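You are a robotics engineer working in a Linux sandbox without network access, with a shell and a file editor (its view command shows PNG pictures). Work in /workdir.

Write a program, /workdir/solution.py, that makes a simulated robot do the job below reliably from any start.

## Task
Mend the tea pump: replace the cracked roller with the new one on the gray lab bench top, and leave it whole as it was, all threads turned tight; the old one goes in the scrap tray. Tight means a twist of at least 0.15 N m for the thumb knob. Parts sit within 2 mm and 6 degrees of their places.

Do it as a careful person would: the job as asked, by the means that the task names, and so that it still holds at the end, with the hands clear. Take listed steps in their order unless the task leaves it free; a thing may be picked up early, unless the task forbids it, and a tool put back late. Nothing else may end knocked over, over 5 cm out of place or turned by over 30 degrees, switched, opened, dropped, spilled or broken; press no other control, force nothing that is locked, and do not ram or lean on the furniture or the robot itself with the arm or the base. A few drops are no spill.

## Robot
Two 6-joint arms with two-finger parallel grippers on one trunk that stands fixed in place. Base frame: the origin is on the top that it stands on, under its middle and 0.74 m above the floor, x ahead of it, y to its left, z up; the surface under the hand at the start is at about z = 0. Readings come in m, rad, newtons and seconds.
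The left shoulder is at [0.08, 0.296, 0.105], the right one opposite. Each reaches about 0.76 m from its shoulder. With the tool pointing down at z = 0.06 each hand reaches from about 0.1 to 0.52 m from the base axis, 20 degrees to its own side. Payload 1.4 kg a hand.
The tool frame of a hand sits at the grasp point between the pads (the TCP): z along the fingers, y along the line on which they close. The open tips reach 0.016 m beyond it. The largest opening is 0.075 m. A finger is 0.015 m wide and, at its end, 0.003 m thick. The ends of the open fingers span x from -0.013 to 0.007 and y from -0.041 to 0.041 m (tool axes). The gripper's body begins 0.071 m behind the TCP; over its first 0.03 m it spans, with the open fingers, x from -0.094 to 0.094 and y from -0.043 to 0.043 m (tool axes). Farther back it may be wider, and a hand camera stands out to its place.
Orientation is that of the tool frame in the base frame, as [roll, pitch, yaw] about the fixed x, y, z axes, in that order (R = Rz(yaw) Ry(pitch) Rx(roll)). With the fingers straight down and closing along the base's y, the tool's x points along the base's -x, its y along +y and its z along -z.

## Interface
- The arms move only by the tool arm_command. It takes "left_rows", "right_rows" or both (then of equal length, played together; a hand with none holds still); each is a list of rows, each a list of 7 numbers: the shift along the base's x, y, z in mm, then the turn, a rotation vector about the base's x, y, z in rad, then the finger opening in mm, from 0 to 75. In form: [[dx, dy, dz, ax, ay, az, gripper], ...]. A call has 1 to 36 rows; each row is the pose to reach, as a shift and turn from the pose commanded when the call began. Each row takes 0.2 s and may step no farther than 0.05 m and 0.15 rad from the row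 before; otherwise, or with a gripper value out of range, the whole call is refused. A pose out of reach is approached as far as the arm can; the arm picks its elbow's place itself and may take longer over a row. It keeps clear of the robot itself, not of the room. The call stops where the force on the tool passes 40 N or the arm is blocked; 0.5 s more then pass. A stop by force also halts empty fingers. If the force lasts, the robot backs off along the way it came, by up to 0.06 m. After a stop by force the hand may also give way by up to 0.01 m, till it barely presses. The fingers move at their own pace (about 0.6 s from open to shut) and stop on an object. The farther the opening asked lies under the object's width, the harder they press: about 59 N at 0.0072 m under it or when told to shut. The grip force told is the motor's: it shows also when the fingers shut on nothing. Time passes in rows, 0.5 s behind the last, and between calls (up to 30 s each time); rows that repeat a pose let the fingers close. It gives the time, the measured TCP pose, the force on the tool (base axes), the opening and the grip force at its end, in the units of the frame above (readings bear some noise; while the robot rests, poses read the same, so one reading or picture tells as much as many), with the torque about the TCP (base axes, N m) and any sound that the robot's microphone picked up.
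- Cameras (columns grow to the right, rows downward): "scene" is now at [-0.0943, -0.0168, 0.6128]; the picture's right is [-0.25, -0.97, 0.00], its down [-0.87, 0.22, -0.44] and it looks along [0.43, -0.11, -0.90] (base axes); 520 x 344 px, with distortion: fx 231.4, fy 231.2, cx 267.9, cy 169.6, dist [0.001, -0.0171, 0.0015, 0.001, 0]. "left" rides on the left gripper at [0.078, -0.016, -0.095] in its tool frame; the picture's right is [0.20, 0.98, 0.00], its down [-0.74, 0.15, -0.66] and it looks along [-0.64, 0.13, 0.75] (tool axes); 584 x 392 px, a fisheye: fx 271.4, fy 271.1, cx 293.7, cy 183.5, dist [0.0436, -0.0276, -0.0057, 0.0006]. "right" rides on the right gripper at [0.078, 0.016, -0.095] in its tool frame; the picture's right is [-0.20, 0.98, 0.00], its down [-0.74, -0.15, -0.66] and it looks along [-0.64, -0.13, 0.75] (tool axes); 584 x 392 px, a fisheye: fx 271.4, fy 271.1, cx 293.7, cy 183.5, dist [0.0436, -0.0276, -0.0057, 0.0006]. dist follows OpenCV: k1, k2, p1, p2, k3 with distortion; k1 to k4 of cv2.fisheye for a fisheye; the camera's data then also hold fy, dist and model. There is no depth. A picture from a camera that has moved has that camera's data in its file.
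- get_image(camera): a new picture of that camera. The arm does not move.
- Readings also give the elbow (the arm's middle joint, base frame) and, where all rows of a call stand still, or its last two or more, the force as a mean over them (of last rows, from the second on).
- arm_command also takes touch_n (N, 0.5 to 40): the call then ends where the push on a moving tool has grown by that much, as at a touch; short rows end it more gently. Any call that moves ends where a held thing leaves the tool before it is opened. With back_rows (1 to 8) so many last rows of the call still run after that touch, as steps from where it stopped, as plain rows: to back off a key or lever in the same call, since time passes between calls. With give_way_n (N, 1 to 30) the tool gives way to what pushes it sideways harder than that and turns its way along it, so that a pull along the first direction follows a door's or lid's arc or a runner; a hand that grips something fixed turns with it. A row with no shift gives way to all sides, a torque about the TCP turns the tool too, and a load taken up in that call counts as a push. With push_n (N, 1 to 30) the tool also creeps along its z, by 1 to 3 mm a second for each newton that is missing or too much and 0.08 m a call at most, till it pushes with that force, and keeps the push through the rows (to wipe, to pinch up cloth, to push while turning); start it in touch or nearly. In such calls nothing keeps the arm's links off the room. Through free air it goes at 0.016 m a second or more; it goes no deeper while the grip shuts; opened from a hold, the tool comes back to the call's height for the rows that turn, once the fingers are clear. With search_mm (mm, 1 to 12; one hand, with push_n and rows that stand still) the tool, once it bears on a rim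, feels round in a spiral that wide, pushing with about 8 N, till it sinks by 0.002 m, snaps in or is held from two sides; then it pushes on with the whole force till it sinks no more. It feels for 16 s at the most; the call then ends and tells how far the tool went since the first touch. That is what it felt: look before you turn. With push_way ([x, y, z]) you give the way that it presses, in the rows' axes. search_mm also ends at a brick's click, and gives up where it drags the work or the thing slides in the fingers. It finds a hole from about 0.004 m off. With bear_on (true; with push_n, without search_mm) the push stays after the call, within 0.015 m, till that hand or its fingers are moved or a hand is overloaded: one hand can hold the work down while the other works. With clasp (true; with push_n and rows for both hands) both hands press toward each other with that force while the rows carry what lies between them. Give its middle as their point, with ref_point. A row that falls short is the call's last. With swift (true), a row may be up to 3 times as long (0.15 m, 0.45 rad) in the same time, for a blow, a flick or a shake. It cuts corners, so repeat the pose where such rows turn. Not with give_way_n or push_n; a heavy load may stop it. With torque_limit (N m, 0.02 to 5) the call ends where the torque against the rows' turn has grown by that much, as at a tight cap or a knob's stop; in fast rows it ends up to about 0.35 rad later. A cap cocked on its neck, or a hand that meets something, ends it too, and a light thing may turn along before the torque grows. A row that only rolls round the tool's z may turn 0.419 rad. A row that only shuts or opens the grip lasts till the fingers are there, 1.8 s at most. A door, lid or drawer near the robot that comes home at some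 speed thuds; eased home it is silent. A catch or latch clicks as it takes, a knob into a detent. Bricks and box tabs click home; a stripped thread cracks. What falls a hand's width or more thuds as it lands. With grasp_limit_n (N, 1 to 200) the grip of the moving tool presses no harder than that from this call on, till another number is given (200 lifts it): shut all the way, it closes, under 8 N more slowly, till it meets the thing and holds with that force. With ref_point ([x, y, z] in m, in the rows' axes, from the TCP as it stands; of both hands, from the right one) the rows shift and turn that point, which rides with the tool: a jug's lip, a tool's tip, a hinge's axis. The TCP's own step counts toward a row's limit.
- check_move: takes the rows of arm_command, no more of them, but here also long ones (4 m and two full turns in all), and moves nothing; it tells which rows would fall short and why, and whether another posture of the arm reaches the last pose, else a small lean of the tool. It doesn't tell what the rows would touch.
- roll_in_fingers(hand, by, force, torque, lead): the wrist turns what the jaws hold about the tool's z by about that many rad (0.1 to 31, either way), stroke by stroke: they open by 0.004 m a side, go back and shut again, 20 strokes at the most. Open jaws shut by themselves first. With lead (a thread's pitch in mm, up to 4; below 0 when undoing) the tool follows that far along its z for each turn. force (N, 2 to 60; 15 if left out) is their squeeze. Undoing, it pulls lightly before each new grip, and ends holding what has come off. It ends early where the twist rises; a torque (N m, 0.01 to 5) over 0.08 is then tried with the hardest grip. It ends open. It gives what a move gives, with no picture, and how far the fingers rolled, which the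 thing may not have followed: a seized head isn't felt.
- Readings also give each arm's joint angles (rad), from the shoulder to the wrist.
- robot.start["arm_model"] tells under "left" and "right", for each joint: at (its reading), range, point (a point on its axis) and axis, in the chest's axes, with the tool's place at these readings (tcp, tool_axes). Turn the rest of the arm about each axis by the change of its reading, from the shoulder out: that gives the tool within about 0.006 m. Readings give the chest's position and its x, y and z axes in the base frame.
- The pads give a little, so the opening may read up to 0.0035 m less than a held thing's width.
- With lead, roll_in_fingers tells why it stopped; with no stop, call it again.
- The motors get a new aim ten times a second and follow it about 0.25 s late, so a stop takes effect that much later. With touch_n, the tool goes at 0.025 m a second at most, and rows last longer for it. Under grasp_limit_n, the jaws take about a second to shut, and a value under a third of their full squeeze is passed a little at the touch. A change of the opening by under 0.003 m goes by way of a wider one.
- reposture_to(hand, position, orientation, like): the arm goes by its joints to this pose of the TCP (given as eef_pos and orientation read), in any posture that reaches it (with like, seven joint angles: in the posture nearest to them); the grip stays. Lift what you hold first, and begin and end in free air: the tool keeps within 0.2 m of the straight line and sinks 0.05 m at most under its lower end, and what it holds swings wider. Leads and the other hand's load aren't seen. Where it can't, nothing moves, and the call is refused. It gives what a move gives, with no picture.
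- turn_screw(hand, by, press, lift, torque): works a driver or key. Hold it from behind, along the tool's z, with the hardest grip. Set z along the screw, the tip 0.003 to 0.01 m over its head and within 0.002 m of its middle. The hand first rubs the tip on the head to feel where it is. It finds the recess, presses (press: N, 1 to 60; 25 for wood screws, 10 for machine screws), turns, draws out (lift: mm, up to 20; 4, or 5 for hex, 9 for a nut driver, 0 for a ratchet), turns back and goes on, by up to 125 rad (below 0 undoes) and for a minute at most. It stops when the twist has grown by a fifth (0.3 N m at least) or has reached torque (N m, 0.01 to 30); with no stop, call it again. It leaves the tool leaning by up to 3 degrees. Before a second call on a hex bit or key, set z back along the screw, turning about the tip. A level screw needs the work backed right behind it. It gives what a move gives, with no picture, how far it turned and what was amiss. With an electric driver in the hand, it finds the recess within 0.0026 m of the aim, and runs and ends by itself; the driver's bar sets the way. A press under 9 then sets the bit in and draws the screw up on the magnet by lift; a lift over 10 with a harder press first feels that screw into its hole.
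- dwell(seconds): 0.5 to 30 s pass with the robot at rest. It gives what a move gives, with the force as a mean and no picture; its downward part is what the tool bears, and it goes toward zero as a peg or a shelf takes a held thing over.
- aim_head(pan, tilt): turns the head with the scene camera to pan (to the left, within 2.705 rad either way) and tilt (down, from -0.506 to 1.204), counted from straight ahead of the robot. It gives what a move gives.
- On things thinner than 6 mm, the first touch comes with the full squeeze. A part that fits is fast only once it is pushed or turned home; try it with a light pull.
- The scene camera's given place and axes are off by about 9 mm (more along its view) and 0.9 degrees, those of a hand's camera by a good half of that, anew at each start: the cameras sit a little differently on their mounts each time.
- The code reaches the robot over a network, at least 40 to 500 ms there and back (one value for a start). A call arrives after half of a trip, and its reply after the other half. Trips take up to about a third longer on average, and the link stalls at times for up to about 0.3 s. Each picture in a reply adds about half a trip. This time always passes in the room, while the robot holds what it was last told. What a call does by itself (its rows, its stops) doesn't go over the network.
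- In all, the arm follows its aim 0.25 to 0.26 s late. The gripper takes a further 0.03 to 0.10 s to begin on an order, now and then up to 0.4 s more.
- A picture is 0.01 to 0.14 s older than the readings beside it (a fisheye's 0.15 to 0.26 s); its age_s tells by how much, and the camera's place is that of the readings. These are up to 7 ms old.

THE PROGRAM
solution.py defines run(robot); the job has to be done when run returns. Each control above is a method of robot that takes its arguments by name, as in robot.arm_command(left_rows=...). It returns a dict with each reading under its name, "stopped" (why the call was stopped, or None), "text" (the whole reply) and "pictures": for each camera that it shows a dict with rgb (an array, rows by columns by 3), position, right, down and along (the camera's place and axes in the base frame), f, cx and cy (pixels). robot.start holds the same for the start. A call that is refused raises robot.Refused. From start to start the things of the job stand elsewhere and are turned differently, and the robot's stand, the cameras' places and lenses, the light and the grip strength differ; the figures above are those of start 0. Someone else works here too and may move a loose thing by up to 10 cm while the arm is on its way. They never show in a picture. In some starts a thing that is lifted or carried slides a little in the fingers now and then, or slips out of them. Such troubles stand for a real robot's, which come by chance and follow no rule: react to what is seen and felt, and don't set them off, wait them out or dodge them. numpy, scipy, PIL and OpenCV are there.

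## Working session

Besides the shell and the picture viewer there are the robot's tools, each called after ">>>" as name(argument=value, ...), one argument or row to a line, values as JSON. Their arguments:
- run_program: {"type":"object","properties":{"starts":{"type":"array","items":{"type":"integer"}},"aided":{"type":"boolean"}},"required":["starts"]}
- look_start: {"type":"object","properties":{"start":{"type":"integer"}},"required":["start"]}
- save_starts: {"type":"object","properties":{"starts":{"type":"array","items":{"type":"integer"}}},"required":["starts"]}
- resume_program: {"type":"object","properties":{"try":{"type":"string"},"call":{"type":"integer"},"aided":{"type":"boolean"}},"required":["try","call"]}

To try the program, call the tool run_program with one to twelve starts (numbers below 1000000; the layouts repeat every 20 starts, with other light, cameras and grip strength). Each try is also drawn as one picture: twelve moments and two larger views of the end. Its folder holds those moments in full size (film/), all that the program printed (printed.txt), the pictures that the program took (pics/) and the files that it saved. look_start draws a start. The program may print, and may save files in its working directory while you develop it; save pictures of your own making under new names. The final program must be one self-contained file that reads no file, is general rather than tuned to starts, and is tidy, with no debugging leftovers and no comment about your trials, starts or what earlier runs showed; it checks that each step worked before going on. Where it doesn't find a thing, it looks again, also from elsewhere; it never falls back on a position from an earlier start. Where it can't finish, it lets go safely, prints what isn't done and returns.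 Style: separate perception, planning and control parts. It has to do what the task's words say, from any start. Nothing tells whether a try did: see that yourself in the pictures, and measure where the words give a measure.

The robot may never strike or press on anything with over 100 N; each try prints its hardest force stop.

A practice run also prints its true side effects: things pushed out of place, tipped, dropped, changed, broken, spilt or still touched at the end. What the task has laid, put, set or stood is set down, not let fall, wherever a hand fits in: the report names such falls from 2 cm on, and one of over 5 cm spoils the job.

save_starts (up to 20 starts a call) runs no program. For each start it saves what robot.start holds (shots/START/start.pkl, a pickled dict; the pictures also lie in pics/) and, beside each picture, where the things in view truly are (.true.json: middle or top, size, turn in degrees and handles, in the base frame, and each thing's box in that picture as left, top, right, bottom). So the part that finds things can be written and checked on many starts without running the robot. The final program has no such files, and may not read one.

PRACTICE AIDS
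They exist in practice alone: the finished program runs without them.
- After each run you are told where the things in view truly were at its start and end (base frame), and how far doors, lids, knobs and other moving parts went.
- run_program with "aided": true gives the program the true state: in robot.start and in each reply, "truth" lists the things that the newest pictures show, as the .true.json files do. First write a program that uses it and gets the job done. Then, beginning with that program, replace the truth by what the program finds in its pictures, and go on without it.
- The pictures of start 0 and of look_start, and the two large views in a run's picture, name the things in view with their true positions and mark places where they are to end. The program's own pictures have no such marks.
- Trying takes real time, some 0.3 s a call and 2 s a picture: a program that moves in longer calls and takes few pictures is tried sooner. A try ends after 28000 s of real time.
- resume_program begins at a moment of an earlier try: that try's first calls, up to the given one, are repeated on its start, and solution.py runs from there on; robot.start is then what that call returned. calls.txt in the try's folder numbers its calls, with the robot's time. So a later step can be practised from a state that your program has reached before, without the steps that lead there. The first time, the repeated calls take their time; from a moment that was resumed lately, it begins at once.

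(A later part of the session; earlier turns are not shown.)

```bash
cd /workdir && ls && wc -l src/*.py dev/*.py && cat src/10_geometry.py src/20_catalogue.py
```

```text
dev
pics
runs
shots
solution.py
src
start0
v
   245 src/10_geometry.py
   133 src/20_catalogue.py
   265 src/30_perception.py
   130 src/35_finding.py
   135 src/40_kinematics.py
   115 src/50_planning.py
   233 src/60_hand.py
   331 src/70_job.py
    28 dev/ba.py
    26 dev/ba0.py
    38 dev/ba2.py
    60 dev/devtools.py
    16 dev/driver_full.py
     4 dev/ed.py
    21 dev/ex.py
    23 dev/f1.py
    48 dev/f2.py
    26 dev/fake.py
    16 dev/fp.py
    13 dev/held.py
    40 dev/k1.py
    39 dev/k2.py
    19 dev/k3.py
    29 dev/kin.py
  1588 dev/lib.py
    12 dev/m1.py
    12 dev/m2.py
    17 dev/mont.py
    12 dev/moved.py
    25 dev/rl.py
    17 dev/sc.py
    23 dev/t1.py
     8 dev/truth.py
   101 dev/vis0.py
  3848 total
import copy
import functools
import itertools
from dataclasses import dataclass, replace

import cv2
import numpy as np
from scipy import ndimage
from scipy.spatial.transform import Rotation


# ======================================================================================
# Geometry (mm and rad; a pose is a 4 x 4 matrix, a twist is a shift and then a turn)
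# ======================================================================================

DEG = np.pi / 180
UP = np.array([0.0, 0.0, 1.0])


def make_pose(position=(0, 0, 0), turn=(0, 0, 0)):
    pose = np.eye(4)
    pose[:3, :3] = cv2.Rodrigues(np.array(turn, float))[0]
    pose[:3, 3] = position
    return pose


def upright(x, y, z, yaw=0.0):
    return make_pose((x, y, z), (0, 0, yaw))


def inverse(pose):
    result = np.eye(4)
    result[:3, :3] = pose[:3, :3].T
    result[:3, 3] = -pose[:3, :3].T @ pose[:3, 3]
    return result


def apply(pose, points):
    return np.asarray(points, float) @ pose[:3, :3].T + pose[:3, 3]


def turn_vector(matrix):
    return Rotation.from_matrix(matrix).as_rotvec()


def twisted(pose, twist):
    """The pose moved by a twist given in its own axes."""
    return pose @ make_pose(twist[:3], twist[3:])


def twist_between(start, end):
    step = inverse(start) @ end
    return np.r_[step[:3, 3], turn_vector(step[:3, :3])]


def shifted(pose, shift):
    return make_pose(shift) @ pose


def raised(pose, height):
    return shifted(pose, height * UP)


def yaw_of(pose):
    return np.arctan2(pose[1, 0], pose[0, 0])


def heading(yaw):
    return np.array([np.cos(yaw), np.sin(yaw), 0.0])


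def wrap(angle, period=2 * np.pi):
    return (angle + period / 2) % period - period / 2


def unit(vectors):
    return vectors / np.maximum(np.linalg.norm(vectors, axis=-1, keepdims=True), 1e-12)


def tilt_of(pose):
    return np.arccos(np.clip(pose[2, 2], -1, 1))


def apart(first, second):
    """The distance between two poses, seen from above."""
    return np.linalg.norm(first[:2, 3] - second[:2, 3])


def level_grid(centre, radius, cell, height=0.0):
    """A square of points on a level plane, as rows (along y) by columns (along x) by 3."""
    steps = cell * np.arange(-int(radius / cell), int(radius / cell) + 1)
    x, y = np.meshgrid(centre[0] + steps, centre[1] + steps)
    return np.dstack([x, y, np.full_like(x, height)])


def spread(*sigmas):
    """A covariance of independent values."""
    return np.diag(np.square(np.array(sigmas, float)))


def carried(covariance, pose):
    """The covariance of a frame's twist, in the axes of a body that rides in it at this pose."""
    back = pose[:3, :3].T
    adjoint = np.block([[back, -back @ np.cross(np.eye(3), pose[:3, 3])], [np.zeros((3, 3)), back]])
    return adjoint @ covariance @ adjoint.T


# ======================================================================================
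# Shapes
# ======================================================================================

class Box:
    """A block with rounded edges, aligned with the axes of its body."""

    def __init__(self, colour, low, high, bevel=0.0, traced=True):
        self.colour, self.bevel, self.traced = colour, bevel, traced
        self.low, self.high = np.array(low, float), np.array(high, float)
        self.foot, self.top = low[2], high[2]

    def beside(self, points):
        """How far each point lies outside the solid, seen from above."""
        beyond = np.maximum(self.low[:2] - points[..., :2], points[..., :2] - self.high[:2])
        return np.linalg.norm(np.maximum(beyond, 0), axis=-1) + np.minimum(beyond.max(-1), 0)

    def corners(self):
        return np.array(list(itertools.product(*zip(self.low, self.high))))

    def distance(self, eye, rays):
        """How far each ray runs before it meets the solid."""
        rays = np.where(np.abs(rays) < 1e-9, 1e-9, rays)
        first, second = (self.low - eye) / rays, (self.high - eye) / rays
        enter, leave = np.minimum(first, second).max(1), np.maximum(first, second).min(1)
        return np.where((enter < leave) & (enter > 0), enter, np.inf)

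    def outline(self, eye):
        """Points on the silhouette, their tangents and their outward normals."""
        corners = np.array([self.low + self.bevel, self.high - self.bevel])
        faces_eye = np.array([eye < corners[0], eye > corners[1]])
        points, tangents = [], []
        for along, first, second in ((0, 1, 2), (1, 2, 0), (2, 0, 1)):
            count = int((self.high[along] - self.low[along]) / 3.3)
            for i, j in itertools.product((0, 1), repeat=2):
                if faces_eye[i, first] != faces_eye[j, second]:
                    line = np.zeros((count, 3))
                    line[:, along] = np.linspace(*corners[:, along], count + 2)[1:-1]
                    line[:, first], line[:, second] = corners[i, first], corners[j, second]
                    points.append(line)
                    tangents.append(np.tile(np.eye(3)[along], (count, 1)))
        points, tangents = np.concatenate(points), np.concatenate(tangents)
        normals = outward_normals(eye, points, tangents, points - corners.mean(0))
        return points + self.bevel * normals, tangents, normals


class Cylinder:
    """A round solid along the z axis of its body."""

    def __init__(self, colour, radius, foot, top, centre=(0, 0), bevel=0.0, traced=True):
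        self.colour, self.bevel, self.traced = colour, bevel, traced
        self.radius, self.foot, self.top = radius, foot, top
        self.centre = np.array(centre, float)

    def beside(self, points):
        return np.linalg.norm(points[..., :2] - self.centre, axis=-1) - self.radius

    def corners(self):
        return np.array([(*(self.centre + self.radius * heading(angle)[:2]), height)
                         for angle in np.arange(16) * np.pi / 8 for height in (self.foot, self.top)])

    def distance(self, eye, rays):
        offset, flat = eye[:2] - self.centre, rays[:, :2]
        square = np.maximum((flat ** 2).sum(1), 1e-12)
        middle = -(flat @ offset) / square
        chord = middle ** 2 - (offset @ offset - self.radius ** 2) / square
        half = np.sqrt(np.maximum(chord, 0))
        slope = np.where(np.abs(rays[:, 2]) < 1e-9, 1e-9, rays[:, 2])
        first, second = (self.foot - eye[2]) / slope, (self.top - eye[2]) / slope
        enter = np.maximum(middle - half, np.minimum(first, second))
        leave = np.minimum(middle + half, np.maximum(first, second))
        return np.where((chord > 0) & (enter <= leave) & (enter > 0), enter, np.inf)

    def outline(self, eye):
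        radius, foot, top = self.radius - self.bevel, self.foot + self.bevel, self.top - self.bevel
        toward = eye[:2] - self.centre
        angles = np.linspace(0, 2 * np.pi, 12 + 3 * int(self.radius + 0.5), endpoint=False)
        radial = np.c_[np.cos(angles), np.sin(angles)]
        wall_seen = radial @ toward > radius
        points, tangents = [], []
        for height, end_seen in ((top, eye[2] > top), (foot, eye[2] < foot)):
            rim = radial[wall_seen != end_seen]
            points.append(np.c_[self.centre + radius * rim, np.full(len(rim), height)])
            tangents.append(np.c_[-rim[:, 1], rim[:, 0], np.zeros(len(rim))])
        if wall_seen.any():
            heights = np.linspace(foot, top, int((self.top - self.foot) / 2.3) + 2)[1:-1]
            for side in (-1, 1):
                angle = np.arctan2(toward[1], toward[0]) + side * np.arccos(radius / np.hypot(*toward))
                spot = self.centre + radius * np.array([np.cos(angle), np.sin(angle)])
                points.append(np.c_[np.tile(spot, (len(heights), 1)), heights])
                tangents.append(np.tile(UP, (len(heights), 1)))
        points, tangents = np.concatenate(points), np.concatenate(tangents)
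        normals = outward_normals(eye, points, tangents, points - np.r_[self.centre, (foot + top) / 2])
        return points + self.bevel * normals, tangents, normals


class Circle:
    """A round mark on a level face, such as the mouth of a hole. It hides nothing."""

    traced = True

    def __init__(self, colour, radius, height, centre=(0, 0), bevel=0.0, arc=(0, 2 * np.pi)):
        self.colour, self.radius, self.height, self.bevel = colour, radius, height, bevel
        self.centre, self.arc = np.array(centre, float), arc

    def distance(self, eye, rays):
        return np.full(len(rays), np.inf)

    def outline(self, eye):
        angles = np.linspace(*self.arc, 12 + 6 * int(self.radius / 4), endpoint=False)
        radial = np.c_[np.cos(angles), np.sin(angles), np.zeros(len(angles))]
        points = np.r_[self.centre, self.height] + self.radius * radial
        tangents = np.cross(UP, radial)
        normals = outward_normals(eye, points, tangents, radial)
        return points + self.bevel * normals, tangents, normals


class Ridge:
    """A straight silhouette edge, with a point of the solid that lies behind it."""

    traced = True

    def __init__(self, colour, start, end, inside, count):
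        self.colour, self.count = colour, count
        self.start, self.end, self.inside = (np.array(point, float) for point in (start, end, inside))

    def distance(self, eye, rays):
        return np.full(len(rays), np.inf)

    def outline(self, eye):
        points = np.linspace(self.start, self.end, self.count + 2)[1:-1]
        tangents = np.tile(unit(self.end - self.start), (self.count, 1))
        return points, tangents, outward_normals(eye, points, tangents, points - self.inside)


def outward_normals(eye, points, tangents, outward):
    normals = unit(np.cross(tangents, points - eye))
    return normals * np.sign((normals * outward).sum(1))[:, None]


# ======================================================================================
# The pump and the hand. The world's origin is on the bench under the pump's shaft, x runs
# toward its hose wall, y along its bridge. A part's origin is the middle of its underside.
# ======================================================================================

@dataclass(eq=False)
class Body:
    """Solids that move as one. A body is recognised by the top face of its first solid."""

    solids: list
    pose: np.ndarray = None
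    name: str = ""
    period: float = 0.0  # the turn after which it looks the same; 0 if it is round

    def holes(self):
        return [solid for solid in self.solids if solid.colour == "hole"]

    def bulk(self):
        return [solid for solid in self.solids if not isinstance(solid, Circle)]

    def clearance(self, points):
        """How far each world point is from the body."""
        local = apply(inverse(self.pose), points)
        return np.min([np.maximum(solid.beside(local), np.maximum(solid.foot - local[..., 2], local[..., 2] - solid.top))
                       for solid in self.bulk()], axis=0)

    def at(self, pose):
        return replace(self, pose=pose)


@dataclass(eq=False)
class Part(Body):
    width: float = 0.0  # between the fingers
    pinch: float = 0.0  # the height at which it is gripped
    tips: tuple = ()  # the heights of the tips over which it is threaded
    threaded: bool = False
    snaps: bool = False
    seat: np.ndarray = None  # its pose in the whole pump

    @property
    def height(self):
        return self.solids[0].top

    @property
    def gape(self):
        """The opening with which the fingers pass round it."""
        return self.width + 12

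    def on_pump(self):
        return self.seat is not None and apart(self.pose, self.seat) < 4

    def seated_at(self, spot, height):
        return replace(self, pose=upright(*spot, height), seat=upright(*spot, height))


STUDS = [(0.0, 56.0), (0.0, -56.0)]
PINS = [(19 * np.cos(angle), 19 * np.sin(angle)) for angle in (np.pi, np.pi / 3, -np.pi / 3)]
SHAFT = (0.0, 0.0)
STUD_TIP, SHAFT_TIP, PIN_TIP = 125.0, 116.5, 97.5
ROLLER_SEAT, DISC_SEAT, COLLAR_SEAT, BRIDGE_SEAT, KNOB_SEAT = 65.0, 89.0, 97.0, 108.0, 116.0
THREAD_LENGTH, THREAD_PITCH = 5.0, 0.8
TRAY_FLOOR = 4.0

PUMP = Body([
    Box("blue", (-45.6, -67.75, 52.4), (61.9, 67.75, 60), bevel=1.25),
    Box("blue", (52.4, -43.9, 54), (62, 43.9, 82), bevel=0.4),
    Box("wood", (-59.6, -84.7, 0), (74.7, 84.7, 12.1), bevel=1.2),
    Box("wood", (-38, -65, 10), (54, 65, 52), traced=False),
    Cylinder("blue", 43, 58, 73.5, traced=False),
    Circle("wood", 35.25, 75.15, bevel=-0.5, arc=(np.pi / 2, 1.5 * np.pi)),
    *[Cylinder("steel", 7, 58, BRIDGE_SEAT, stud, traced=False) for stud in STUDS],
    *[Cylinder("steel", 2.5, 58, STUD_TIP, stud, traced=False) for stud in STUDS],
    *[Cylinder("steel", 2.5, 58, PIN_TIP, pin, traced=False) for pin in PINS],
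    Cylinder("steel", 3, 58, SHAFT_TIP, traced=False),
], np.eye(4), "pump", 2 * np.pi)

TRAY = Body([Box("yellow", (-40, -55, 0), (40, 55, 25), bevel=2.0)], None, "scrap tray", np.pi)

MAST = Body([Cylinder("mast", 54, 0, 50), Cylinder("mast", 38, 50, 100), Cylinder("mast", 22, 100, 600)])
RESTING_HAND = Body([Box("hand", (-95, -45, -250), (100, 45, 16))])

KNOB = Part([Cylinder("black", 11.93, 3.9, 14, bevel=1.0), Cylinder("black", 7, 0, 4, traced=False),
             Circle("bore", 2.6, 14)], None, "thumb knob", 0.0, 24, 7.0, (STUD_TIP,), threaded=True)
BRIDGE = Part([Box("metal", (-16, -68, 0), (16, 68, 8), bevel=0.3),
               *[Circle("hole", 3.85, 8, spot) for spot in (SHAFT, *STUDS)]],
              None, "bridge", np.pi, 32, 5.0, (STUD_TIP, SHAFT_TIP))
COLLAR = Part([Cylinder("red", 11, 0, 10.5, bevel=0.5), Circle("hole", 3.4, 10.5)],
              None, "shaft collar", 0.0, 22, 6.0, (SHAFT_TIP,), snaps=True)
DISC = Part([Cylinder("yellow", 27, 0, 8, bevel=0.2), Circle("hole", 3.5, 8),
             *[Circle("hole", 3.1, 8, pin) for pin in PINS]],
            None, "rotor disc", 2 * np.pi / 3, 54, 5.3, (SHAFT_TIP, PIN_TIP))
ROLLER = Part([Cylinder("white", 9, 0, 24, bevel=0.5), Circle("hole", 3.1, 24)],
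              None, "new roller", 0.0, 18, 18.5, (PIN_TIP,))
CRACKED = replace(ROLLER, solids=[Cylinder("brown", 9, 0, 24, bevel=0.5), *ROLLER.holes()], name="cracked roller")

FINGER_CORNERS = np.array([(-50.26, 2.2, -35.0), (-6.94, -0.25, 13.67), (5.62, 0.4, 16.11),
                           (6.2, 2.79, 14.63), (6.27, 7.51, -12.38), (6.15, 23.53, -50.69)])
FINGER_PIECES = [
    np.vstack([FINGER_CORNERS[1:5], [(6.2, 0, -12.4), (-30, 1, -12.4), (-30, 7.5, -12.4)]]),
    np.vstack([FINGER_CORNERS[[0, 4, 5]], [(6.2, 0, -12.4), (-30, 1, -12.4), (6, 0, -72), (6, 26, -72), (6, 27, -55),
                                           (-80, 2, -70)]]),
]
PALM = np.array([(x, y, z) for x, z in ((8, -66), (8, -100)) for y in np.linspace(-60, 60, 7)])
TIP_REACH = 15.5
PINCH = np.array([0.0, 0.0, TIP_REACH - 4])


def on_finger(points, sign, opening):
    """Points of one finger, in tool axes."""
    return (np.asarray(points, float) + (0, opening / 2, 0)) * (1, sign, 1)


def finger_outline(opening):
    ridges = []
    for sign in (-1, 1):
        corners, inside = on_finger(FINGER_CORNERS, sign, opening), on_finger((-3, 3, -20), sign, opening)
        for start, end, count in zip(corners, corners[1:], (24, 5, 1, 12, 20)):
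            ridges.append(Ridge("black", start, end, inside, count))
    return ridges


@functools.lru_cache
def hand_skin(opening):
    """Points all over the fingers, the gripper's body and its camera, in tool axes."""
    finger = []
    for depth in (*np.arange(TIP_REACH, -20, -3.0), *np.arange(-24, -70, -8.0)):
        back = -7 - 0.89 * (TIP_REACH - depth)
        thickness = np.interp(depth, (-70, -50.7, -12.4, TIP_REACH), (27, 23.5, 7.5, 2.8))
        finger += [(x, y, depth) for x in np.linspace(back, 6.2, 3 - int(back / 4)) for y in (0, thickness)]
    body = itertools.product(np.linspace(-94, 100, 16), np.linspace(-45, 45, 8), (-68, -100, -140))
    return np.vstack([on_finger(finger, -1, opening), on_finger(finger, 1, opening), list(body)])
```

```bash
cd /workdir && cat src/30_perception.py
```

```text
# ======================================================================================
# Perception: pictures and the fitting of outlines
# ======================================================================================

PROFILE_STEP = 0.5
TRIAL_TWISTS = np.vstack([np.zeros(6), np.random.default_rng(0).standard_normal((3000, 6))])


def ramp(values, low, high):
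    return np.clip((values - low) / (high - low), 0, 1)


def sample(image, pixels):
    columns, rows = pixels[..., 0].astype(np.float32), pixels[..., 1].astype(np.float32)
    return cv2.remap(image.astype(np.float32, copy=False), columns, rows, cv2.INTER_LINEAR, borderMode=cv2.BORDER_REPLICATE)


class View:
    """One picture with its lens, the camera's pose and how well each pixel matches each colour."""

    def __init__(self, picture):
        self.rgb = np.asarray(picture["rgb"], np.float32)
        self.focal = np.array([picture["f"], picture.get("fy", picture["f"])])
        self.centre = np.array([picture["cx"], picture["cy"]])
        self.fisheye = picture.get("model") == "fisheye"
        self.distortion = np.array(picture.get("dist", np.zeros(5)), float)
        axes = np.array([picture["right"], picture["down"], picture["along"]]).T
        self.pose = make_pose(np.array(picture["position"]) * 1000, turn_vector(axes))
        self.usable = np.zeros(self.rgb.shape[:2], np.uint8)
        self.usable[3:-3, 3:-3] = 1
        if self.fisheye:
            rows, columns = np.indices(self.usable.shape)
            self.usable[np.hypot(columns - self.centre[0], rows - self.centre[1]) > 1.04 * self.focal[0]] = 0
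        self._classify_colours()
        self.fits, self.call = [], DEV.calls  #DEV

    def _classify_colours(self):
        """Colours are judged against the gray bench, which takes out cast and exposure."""
        logs = np.log(cv2.GaussianBlur(self.rgb, (0, 0), 0.8) + 8)
        bright = logs[::3, ::3].reshape(-1, 3)
        bright = bright[bright.max(1) < np.log(255)]
        bright = bright[bright[:, 1] > np.percentile(bright[:, 1], 90) - 0.6]
        tints = bright - bright[:, 1:2]
        cast = np.median(tints, 0)
        for _ in range(3):
            gap = np.abs(tints - cast).max(1)
            gray = gap <= max(0.05, np.percentile(gap, 20))
            cast = np.median(tints[gray], 0)
        logs = logs - cast
        self.light = logs.mean(2) - np.median(bright[gray, 1])
        self.warmth, self.redness = logs[..., 0] - logs[..., 2], logs[..., 0] - logs[..., 1]
        red = ramp(self.redness, 0.45, 0.8)
        self.colours = {
            "blue": ramp(-self.warmth, 0.15, 0.5),
            "wood": ramp(self.warmth, 0.12, 0.35),
            "yellow": ramp(self.warmth - 1.5 * self.redness, 0.4, 0.8) * (1 - red),
            "red": red,
            "black": ramp(-self.light, 0.3, 1.7) * ramp(np.abs(self.warmth), 0.45, 0.25),
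        }

    def gray(self):
        return ramp(np.abs(self.warmth), 0.3, 0.15) * ramp(np.abs(self.redness), 0.2, 0.1)

    def match(self, colour):
        """How well each pixel matches the top face of a thing of that colour."""
        if colour in ("white", "metal"):
            levels = np.clip(80 * self.light + 180, 0, 255).astype(np.uint8)
            return ramp(levels - cv2.medianBlur(levels, 61).astype(np.float32), 3, 16) * self.gray()
        if colour == "brown":
            return ramp(self.redness, 0.12, 0.22) * (1 - self.colours["yellow"]) * (1 - self.colours["red"])
        if colour == "black":
            return ramp(self.colours["black"], 0.1, 0.4)
        return self.colours[colour]

    def bare(self):
        """Which pixels look like the bare bench: gray, neither dark nor patterned."""
        rough = cv2.morphologyEx(self.light.astype(np.float32), cv2.MORPH_GRADIENT, np.ones((3, 3)))
        return (self.gray() > 0.9) & (rough < 0.11) & (np.abs(self.light + 0.2) < 0.5) & (self.usable > 0)

    def project(self, points):
        """Pixels of world points."""
        local = apply(inverse(self.pose), points)
        if self.fisheye:
            radius = np.maximum(np.hypot(local[..., 0], local[..., 1]), 1e-9)
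            flat = local[..., :2] * (self._fisheye_radius(np.arctan2(radius, local[..., 2])) / radius)[..., None]
        else:
            k1, k2, p1, p2, k3 = self.distortion
            x, y = np.moveaxis(np.clip(local[..., :2] / np.maximum(local[..., 2:], 1e-3), -1.4, 1.4), -1, 0)
            square = x * x + y * y
            gain = 1 + square * (k1 + square * (k2 + square * k3))
            flat = np.stack([x * gain + 2 * p1 * x * y + p2 * (square + 2 * x * x),
                             y * gain + 2 * p2 * x * y + p1 * (square + 2 * y * y)], -1)
        return flat * self.focal + self.centre

    def _fisheye_radius(self, angle):
        return angle * np.polyval(np.r_[self.distortion[3::-1], 1], np.minimum(angle, 1.3) ** 2)

    def sees(self, points):
        return sample(self.usable, self.project(np.atleast_2d(points))[None])[0] > 0.5

    def hide(self, points, margin):
        """Marks the convex hull of world points as hidden."""
        hull = cv2.convexHull(np.round(self.project(points)).astype(np.int32))
        cv2.fillConvexPoly(self.usable, hull, 0)
        cv2.polylines(self.usable, [hull], True, 0, 2 * margin + 1)

    def moved(self, move):
        view = copy.copy(self)
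        view.pose = move @ self.pose
        return view

    def without(self, bodies, margin=3):
        """The same view with these bodies masked out."""
        view = copy.copy(self)
        view.usable = self.usable.copy()
        for body in bodies:
            for solid in body.bulk():
                view.hide(apply(body.pose, solid.corners()), margin)
        return view

    def hide_hand(self, tool, opening):
        for sign, piece in itertools.product((-1, 1), FINGER_PIECES):
            self.hide(apply(tool, on_finger(piece, sign, opening)), 2)
        self.hide(apply(tool, PALM), 4)


@dataclass
class Edges:
    """The visible outline of a body: points in its own axes, and how they lie in the picture."""

    points: np.ndarray
    pixels: np.ndarray
    normals: np.ndarray
    colours: np.ndarray
    index: np.ndarray


@dataclass
class Fit:
    pose: np.ndarray
    covariance: np.ndarray
    matched: int = 0
    traced: int = 0
    holes: float = 0.0  # the matched share of the holes' outlines

    @property
    def support(self):
        return self.matched / max(self.traced, 1)


def cast_rays(bodies, eye, rays):
    """How far each ray runs to each solid, and the solids' colours; the bench comes last."""
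    hits = []
    for body in bodies:
        into = inverse(body.pose)
        hits += [solid.distance(apply(into, eye), rays @ into[:3, :3].T) for solid in body.solids]
    colours = [solid.colour for body in bodies for solid in body.solids]
    return np.array(hits + [np.full(len(rays), 1e5)]), np.array(colours + ["bench"])


def trace(view, body, others):
    """The outline points of a body that are in sight and border on another colour."""
    eye = apply(inverse(body.pose), view.pose[:3, 3])
    outlines = [(number, solid.outline(eye)) for number, solid in enumerate(body.solids) if solid.traced]
    points, tangents, outward = (np.concatenate([outline[k] for _, outline in outlines]) for k in range(3))
    owner = np.concatenate([np.full(len(outline[0]), number) for number, outline in outlines])
    depth = np.linalg.norm(points - eye, axis=1)
    keep = np.ones(len(points), bool)
    for side in (-2.0, 0.0, 2.5):
        rays = unit(points + outward * (side * depth / view.focal[0])[:, None] - eye)
        hits, colours = cast_rays((body, *others), view.pose[:3, 3], rays @ body.pose[:3, :3].T)
        hits[owner, np.arange(len(points))] = np.inf
        keep &= hits.min(0) > depth - 1 - 1.5 * abs(side)
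    behind = colours[hits.argmin(0)]
    keep &= (behind != colours[owner]) & (behind != "steel") & view.sees(apply(body.pose, points))
    pixels = view.project(apply(body.pose, points))
    along = unit(view.project(apply(body.pose, points + 0.1 * tangents)) - pixels)
    normals = np.c_[-along[:, 1], along[:, 0]]
    normals *= np.sign((normals * (view.project(apply(body.pose, points + 0.1 * outward)) - pixels)).sum(1))[:, None]
    return Edges(points[keep], pixels[keep], normals[keep], colours[owner][keep], np.nonzero(keep)[0])


def edge_profiles(view, edges, steps):
    """Across each outline point: the picture's gradient, and how much it looks like that edge."""
    pixels = edges.pixels[:, None] + steps[None, :, None] * edges.normals[:, None]
    along = edges.normals[:, None, ::-1] * (1, -1)
    rgb = sum(sample(view.rgb, pixels + side * along) for side in (-1, 0, 1)) / 3
    slope = ndimage.gaussian_filter1d(rgb, 0.7 / PROFILE_STEP, axis=1, order=1) / PROFILE_STEP
    gradient = np.linalg.norm(slope, axis=2)
    score = gradient / (gradient + 3 + 0.06 * rgb.mean(2))
    for colour in set(edges.colours) & set(view.colours):
        rows = edges.colours == colour
        match = sample(view.colours[colour], pixels[rows])
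        fall = -ndimage.gaussian_filter1d(match, 1.5 / PROFILE_STEP, axis=1, order=1) / PROFILE_STEP
        score[rows] *= ramp(fall, 0.01, 0.1)
    return gradient, score * sample(view.usable, pixels)


def edge_jacobian(view, pose, edges):
    """Pixels that each outline point moves outward for a unit of each twist of the body."""
    columns = []
    for twist in np.diag([0.01] * 3 + [1e-4] * 3):
        moved = view.project(apply(twisted(pose, twist), edges.points))
        columns.append(((moved - edges.pixels) * edges.normals).sum(1) / twist.sum())
    return np.array(columns).T


def best_trial(score, jacobian, covariance, reach):
    """Of many twists drawn from the covariance, the one that puts most outline points on edges."""
    trials = TRIAL_TWISTS @ np.linalg.cholesky(covariance).T
    trials *= min(1.3, reach / 2.5 / np.std(trials[:200] @ jacobian.T))
    smooth = ndimage.gaussian_filter1d(score, reach / 12 / PROFILE_STEP, axis=1)
    smooth[:, [0, -1]] = 0
    places = np.clip(np.round((trials @ jacobian.T + reach) / PROFILE_STEP).astype(int), 0, score.shape[1] - 1)
    return trials[smooth[np.arange(len(jacobian)), places].sum(1).argmax()]


def fit_outline(view, body, covariance, others=(), reaches=(12, 5, 4), start=None):
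    """Moves a body, within the covariance of its twist, till its outline lies on the picture's edges."""
    prior = np.linalg.inv(covariance)
    result = Fit(body.pose if start is None else start, covariance)
    for reach in reaches:
        edges = trace(view, body.at(result.pose), others)
        if len(edges.points) < 8:
            return Fit(body.pose, covariance)
        steps = np.arange(-reach, reach + 0.01, PROFILE_STEP)
        gradient, score = edge_profiles(view, edges, steps)
        jacobian = edge_jacobian(view, result.pose, edges)
        twist = best_trial(score, jacobian, covariance, reach) if reach > 8 else np.zeros(6)
        left, middle, right = gradient[:, :-2], gradient[:, 1:-1], gradient[:, 2:]
        peaks = score[:, 1:-1] * ((middle >= right) & (middle > left))
        places = steps[1:-1] + PROFILE_STEP * np.clip(
            0.5 * (left - right) / np.minimum(left - 2 * middle + right, -1e-6), -1, 1)
        rows, pull = np.arange(len(jacobian)), prior @ twist_between(result.pose, body.pose)
        for width in np.geomspace(reach / 4, max(reach / 12, 0.7), 6):
            gaps = (places - (jacobian @ twist)[:, None]) / width
            chosen = (peaks * np.exp(-gaps ** 2 / 4.5)).argmax(1)
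            weights = peaks[rows, chosen] / (1 + gaps[rows, chosen] ** 2) ** 2
            information = (jacobian.T * weights) @ jacobian + prior
            twist = np.linalg.solve(information, (jacobian.T * weights) @ places[rows, chosen] + pull)
        matched, holes = weights > 0.15, edges.colours == "hole"
        result = Fit(twisted(result.pose, twist), np.linalg.inv(information), int(matched.sum()), len(rows),
                     matched[holes].sum() / max(holes.sum(), 1))
        result.debug = (edges, weights, places[rows, chosen] - jacobian @ twist, peaks[rows, chosen])  #DEV
    DEV.fit(view, body, result)  #DEV
    return result


def match_colours(view, bodies, covariance, scales=(1.0, 0.35, 0.12)):
    """A rough search: the move of the bodies that best lays their colours on the picture's, and its score."""
    eye, move = view.pose[:3, 3], np.eye(4)
    for scale in scales:
        rays = unit(level_grid(move[:3, 3], 120, 7.0, 70).reshape(-1, 3) - eye)
        hits, colours = cast_rays([body.at(move @ body.pose) for body in bodies], eye, rays)
        points, colours = apply(inverse(move), eye + rays * hits.min(0)[:, None]), colours[hits.argmin(0)]
        trials = np.array([twisted(move, twist) for twist in scale * TRIAL_TWISTS[:1200] @ np.linalg.cholesky(covariance).T])
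        scores = []
        for colour in (name for name in view.colours if (colours == name).sum() >= 6):
            moved = points[colours == colour] @ trials[:, :3, :3].transpose(0, 2, 1) + trials[:, None, :3, 3]
            scores.append(sample(view.match(colour) * view.usable, view.project(moved)).mean(1))
        scores = np.mean(scores, axis=0)
        move = trials[scores.argmax()]
    return move, scores.max()
```

```bash
cd /workdir && cat src/35_finding.py src/40_kinematics.py
```

```text
# ======================================================================================
# Perception: finding things on the bench
# ======================================================================================

CELL = 2.0
STANDING = spread(4, 4, 1.2, 0.3 * DEG, 0.3 * DEG, 5 * DEG)


def likely_poses(view, body, centre, radius, count=6):
    """Upright poses near a place at which the top face has its colour and its holes, the best first."""
    face = body.solids[0]
    cells = level_grid(centre, radius + 60, CELL, centre[2] + face.top)
    pixels = view.project(cells)
    seen = sample(view.usable, pixels)
    match, light = sample(view.match(face.colour), pixels) * seen, sample(view.light, pixels)
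    ring = np.abs(np.linalg.norm(level_grid((0, 0), 6, CELL), axis=2) - 6) < 0.5
    pits = ramp(cv2.erode(light, ring.astype(np.uint8)) - light, 0, 0.2) * seen
    pits = cv2.GaussianBlur(cv2.dilate(pits, np.ones((3, 3))), (0, 0), 0.6)

    yaws = np.arange(0, max(body.period, DEG), (3 if body.holes() else 10) * DEG)
    best, best_yaw = np.zeros(seen.shape), np.zeros(seen.shape)
    for yaw in yaws:
        outside = face.beside(apply(upright(0, 0, 0, -yaw), level_grid((0, 0), 110, CELL)))
        inner, outer = outside < -1, (outside > 3) & (outside < 11)
        score = cv2.filter2D(match, -1, inner / inner.sum() - outer / outer.sum())
        offsets = [apply(upright(0, 0, 0, yaw), (*hole.centre, 0))[1::-1] / CELL for hole in body.holes()]
        if offsets:
            score += 0.7 * np.min([ndimage.shift(pits, -np.round(offset), order=0) for offset in offsets], axis=0)
        best, best_yaw = np.maximum(best, score), np.where(score > best, yaw, best_yaw)

    best[np.linalg.norm(cells[..., :2] - np.asarray(centre)[:2], axis=2) > radius] = 0
    poses = []
    while len(poses) < count and best.max() > 0.15:
        peak = np.unravel_index(best.argmax(), best.shape)
        poses.append(upright(*cells[peak][:2], centre[2], best_yaw[peak]))
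        DEV.scores = DEV.scores + [best.max()] if len(poses) > 1 else [best.max()]  #DEV
        best[np.linalg.norm(cells - cells[peak], axis=2) < 20] = 0
    return poses


def confirm(view, body, others, covariance=STANDING):
    """The body's pose as this view shows it, if it is about where it is thought to be."""
    fit = fit_outline(view, body, covariance, others, (10, 4, 3))
    if body.period and isinstance(body.solids[0], Cylinder) and fit.support > 0.5 and fit.holes < 0.6:
        turned = [body.at(fit.pose @ upright(0, 0, 0, yaw)) for yaw in np.arange(0, body.period, 8 * DEG)]
        fit = max((fit_outline(view, guess, covariance, others, (6, 3)) for guess in turned), key=lambda trial: trial.matched)
    DEV.say('confirm', body.name, fit.matched, fit.traced, fit.holes, DEV.tw(np.eye(4), fit.pose), DEV.true(body))  #DEV
    return fit.pose if fit.matched >= 20 and fit.support > 0.6 else None


def find(view, body, centre, radius, others):
    """The pose of a body that stands within some way of a place, or None."""
    poses = likely_poses(view.without(others), body, centre, radius)
    return next((pose for pose in (confirm(view, body.at(guess), others) for guess in poses) if pose is not None), None)


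def find_pump(view, bodies):
    """The pose of the robot's base in the world, from a view that is placed in the base frame; or None."""
    for guess in likely_poses(view, PUMP, (280, 0, 0), 330, count=15):
        base = make_pose(-guess[:3, 3])
        for _ in range(2):
            move, score = match_colours(view.moved(base), bodies, spread(14, 14, 0.1, 1e-4, 1e-4, 15 * DEG))
            base = inverse(move) @ base
        DEV.say('pump', score)  #DEV
        if score > 0.72:
            fit = fit_outline(view.moved(base), PUMP, spread(3, 3, 0.1, 1e-4, 1e-4, 3 * DEG), bodies[1:], (4, 3))
            return inverse(fit.pose) @ base
    return None


def sight_pump(view, covariance, others):
    """Fits the pump in a hand's view, first by its colours if it may lie far from where it is expected."""
    if np.trace(covariance[3:, 3:]) < DEG ** 2:
        return fit_outline(view, PUMP, covariance, others, (10, 5, 4))
    start, _ = match_colours(view, [PUMP, *others], covariance)
    return fit_outline(view, PUMP, covariance, others, (20, 10, 5, 4), start)


def brownness(view, roller, others):
    """How much of what is in sight of a roller's top is brown; None if too little is in sight."""
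    points = apply(roller.pose, [6 * heading(angle) + roller.height * UP for angle in np.arange(24) * 15 * DEG])
    eye = view.pose[:3, 3]
    hits, _ = cast_rays(others, eye, unit(points - eye))
    points = points[view.sees(points) & (hits.min(0) > np.linalg.norm(points - eye, axis=1))]
    return sample(view.match("wood"), view.project(points)[None]).mean() if len(points) >= 8 else None


class Workplace:
    """What is known of the bench: where the things of the job are, and where else it is bare."""

    CELL, RADIUS = 4.0, 560.0

    def __init__(self):
        self.knobs = [KNOB.seated_at(stud, KNOB_SEAT) for stud in STUDS]
        self.bridge = BRIDGE.seated_at(SHAFT, BRIDGE_SEAT)
        self.collar = COLLAR.seated_at(SHAFT, COLLAR_SEAT)
        self.disc = DISC.seated_at(SHAFT, DISC_SEAT)
        self.rollers = [ROLLER.seated_at(pin, ROLLER_SEAT) for pin in PINS]
        self.new_roller, self.tray = replace(ROLLER), replace(TRAY)
        self.cells = level_grid((0, 0), self.RADIUS, self.CELL)
        self.bare = np.zeros(self.cells.shape[:2], bool)
        self.known = np.zeros_like(self.bare)
        self.clutter = np.zeros(self.bare.shape)

    def bodies(self, *left_out):
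        every = (PUMP, *self.knobs, self.bridge, self.collar, self.disc, *self.rollers, self.new_roller, self.tray)
        return [body for body in every if body.pose is not None and body not in left_out]

    def in_tray(self, pose):
        return self.tray.pose is not None and self.tray.clearance(pose[:3, 3] + 8 * UP) < -8

    def map_bench(self, view):
        """Adds the bare bench in a view. Unknown things are taken to rise steeply from their edges."""
        pixels = view.project(self.cells)
        brush = np.linalg.norm(level_grid((0, 0), 14, self.CELL), axis=2) < 14
        patches = ndimage.binary_opening(sample(view.bare(), pixels) > 0.5, brush)
        self.bare |= ndimage.binary_propagation(self.CELL * ndimage.distance_transform_edt(patches) > 40, mask=patches)
        self.known |= sample(view.usable - view.without(self.bodies(), 5).usable, pixels) > 0.5
        self.clutter = 3.5 * self.CELL * ndimage.distance_transform_edt(~self.bare) * ~self.known

    def look_up(self, grid, points):
        indices = np.round((points[..., :2] + self.RADIUS) / self.CELL).astype(int).clip(0, len(grid) - 1)
        return grid[indices[..., 1], indices[..., 0]]

    def room(self, *left_out):
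        """For each cell, the distance to the nearest thing on the bench."""
        room = self.CELL * ndimage.distance_transform_edt(self.bare)
        return np.min([room] + [body.clearance(self.cells + 4 * UP) for body in self.bodies(*left_out)], axis=0)


# ======================================================================================
# Perception: where a hand truly is
# ======================================================================================

JOINTS = [0, 1, 3, 4, 5, 6]


def tool_down(position, yaw):
    """A tool pose with the fingers straight down and the hand's camera looking toward the yaw."""
    return upright(*position, yaw) @ np.diag([-1.0, 1.0, -1.0, 1.0])


def pinching(point, yaw, lean=0.0):
    """The tool pose that has a point between the fingertips, leaning about the line on which they close."""
    return tool_down(point + 5 * abs(np.sin(lean)) * UP, yaw) @ make_pose(turn=(0, -lean, 0)) @ make_pose(-PINCH)


class ArmModel:
    """An arm's kinematics, with a Kalman filter for the errors of its readings.

    The errors are: a twist of the whole arm about the pump (6) and about its own foot (6), the
    zeros of the joints (6), the sag of two wrist joints (2) and a twist of the tool (6).
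    """

    PRIOR = spread(*[15, 12, 1, 0.1 * DEG, 0.1 * DEG, 2 * DEG], *[4] * 3, *[DEG] * 3, *[1.2 * DEG] * 3,
                   *[2.2 * DEG] * 3, 0.01 * DEG, 0.01 * DEG, *[0.5] * 3, *[0.25 * DEG] * 3)
    PLAY = spread(*[0.5] * 3, *[0.15 * DEG] * 3)

    def __init__(self, description, chest, base):
        self.zero = np.array(description["at"])[JOINTS]
        self.low, self.high = (np.array(description["range"])[JOINTS] + (0.03, -0.03)).T
        self.points = np.array(description["point"])[JOINTS] * 1000 + chest
        self.axes = unit(np.array(description["axis"], float)[JOINTS])
        self.tool_at_zero = make_pose(np.array(description["tcp"]) * 1000 + chest,
                                      turn_vector(np.array(description["tool_axes"]).T))
        self.base = base
        self.errors, self.covariance = np.zeros(len(self.PRIOR)), self.PRIOR

    def chain(self, joints):
        """The tool's pose in the base frame, and a point and the axis of each joint."""
        link, points, axes = np.eye(4), [], []
        for point, axis, angle in zip(self.points, self.axes, joints - self.zero):
            step = make_pose(point, axis * angle)
            step[:3, 3] -= step[:3, :3] @ point
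            link = link @ step
            points.append(link[:3, :3] @ point + link[:3, 3])
            axes.append(link[:3, :3] @ axis)
        return link @ self.tool_at_zero, np.array(points), np.array(axes)

    def read_pose(self, joints):
        return self.chain(joints)[0]

    def true_pose(self, joints, errors=None):
        errors = self.errors if errors is None else errors
        tool, points, axes = self.chain(joints)
        lever = apply(tool, (-40, 0, -100)) - points[3:5]
        angles = joints + errors[12:18]
        angles[3:5] += errors[18:20] * (lever[:, 0] * axes[3:5, 1] - lever[:, 1] * axes[3:5, 0])
        foot = twisted(make_pose(self.points[0]), errors[6:12]) @ make_pose(-self.points[0])
        return twisted(twisted(np.eye(4), errors[:6]) @ self.base @ foot @ self.read_pose(angles), errors[20:])

    def _approach(self, forward, frame, goal, joints, limited=True):
        """Newton steps toward a pose. At a joint's limit the place is kept and the tool leans."""
        weights = np.array([1.0] * 3 + [8.0] * 3)
        for _ in range(20):
            pose = forward(joints)
            miss = np.r_[frame.T @ (goal[:3, 3] - pose[:3, 3]), frame.T @ turn_vector(goal[:3, :3] @ pose[:3, :3].T)]
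            tool, points, axes = self.chain(joints)
            jacobian = np.c_[np.cross(axes, tool[:3, 3] - points), axes].T * weights[:, None]
            step = np.linalg.lstsq(jacobian, miss * weights, rcond=1e-6)[0]
            if limited:
                allowed = np.clip(joints + step, self.low, self.high) - joints
                free = np.abs(allowed - step) < 1e-9
                if not free.all():
                    step = np.where(free, 0, allowed)
                    step[free] = np.linalg.lstsq(jacobian[:, free], miss * weights - jacobian @ step, rcond=1e-6)[0]
                    step = np.clip(joints + step, self.low, self.high) - joints
            joints = joints + step / max(1, np.abs(step).max() / 0.4)
            if np.abs(step).max() < 1e-4:
                break
        return joints

    def joints_of_reading(self, pose, rough_joints):
        return self._approach(self.read_pose, np.eye(3), pose, rough_joints, limited=False)

    def trunk(self):
        """The pose of the robot's base, as far as this arm has learnt it."""
        return twisted(np.eye(4), self.errors[:6]) @ self.base

    def foot(self):
        return apply(self.trunk(), self.points[0])

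    def bearing(self, position):
        """The direction in which the arm reaches out to a place."""
        offset = np.asarray(position)[:2] - self.foot()[:2]
        return np.arctan2(offset[1], offset[0])

    def solve(self, goal):
        """Joint readings at which the tool truly is at the goal, or as near as it gets."""
        bearing = self.bearing(apply(goal, (-44, 0, -130)))
        swing, roll = bearing - yaw_of(self.base), wrap(yaw_of(goal) + np.pi - bearing)
        guess = np.array([swing * np.sign(self.axes[0, 2]), 0.3, 1.6, 1.24, np.pi / 2, roll * np.sign(self.axes[5, 2])])
        return self._approach(self.true_pose, self.base[:3, :3], goal, np.clip(guess, self.low, self.high))

    def leeway(self, goal):
        """How far the joints stay from their limits at a pose; negative if it is out of reach."""
        joints = self.solve(goal)
        miss = twist_between(goal, self.true_pose(joints))
        return np.minimum(joints - self.low, self.high - joints).min() - np.linalg.norm(miss * ([0.02] * 3 + [1] * 3))

    def _sensitivity(self, joints, errors):
        """How the world seems to move, seen from the hand, with each error."""
        pose = self.true_pose(joints, errors)
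        steps = np.sqrt(np.diag(self.PRIOR)) * 1e-3
        return np.array([twist_between(np.eye(4), pose @ inverse(self.true_pose(joints, errors + step)))
                         for step in np.diag(steps)]).T / steps

    def uncertainty(self, joints, play=1.0):
        sensitivity = self._sensitivity(joints, self.errors)
        at_tool = sensitivity[:, -6:]
        return sensitivity @ self.covariance @ sensitivity.T + play ** 2 * at_tool @ self.PLAY @ at_tool.T

    def learn(self, joints, tool, noise):
        """Takes in a sighting of the tool's true pose."""
        errors = self.errors
        for _ in range(3):
            sensitivity = self._sensitivity(joints, errors)
            at_tool = sensitivity[:, -6:]
            total = sensitivity @ self.covariance @ sensitivity.T + at_tool @ self.PLAY @ at_tool.T + noise
            gain = self.covariance @ sensitivity.T @ np.linalg.inv(total)
            surprise = twist_between(np.eye(4), self.true_pose(joints, errors) @ inverse(tool))
            errors = self.errors + gain @ (surprise + sensitivity @ (errors - self.errors))
        self.errors, self.covariance = errors, self.covariance - gain @ total @ gain.T
```

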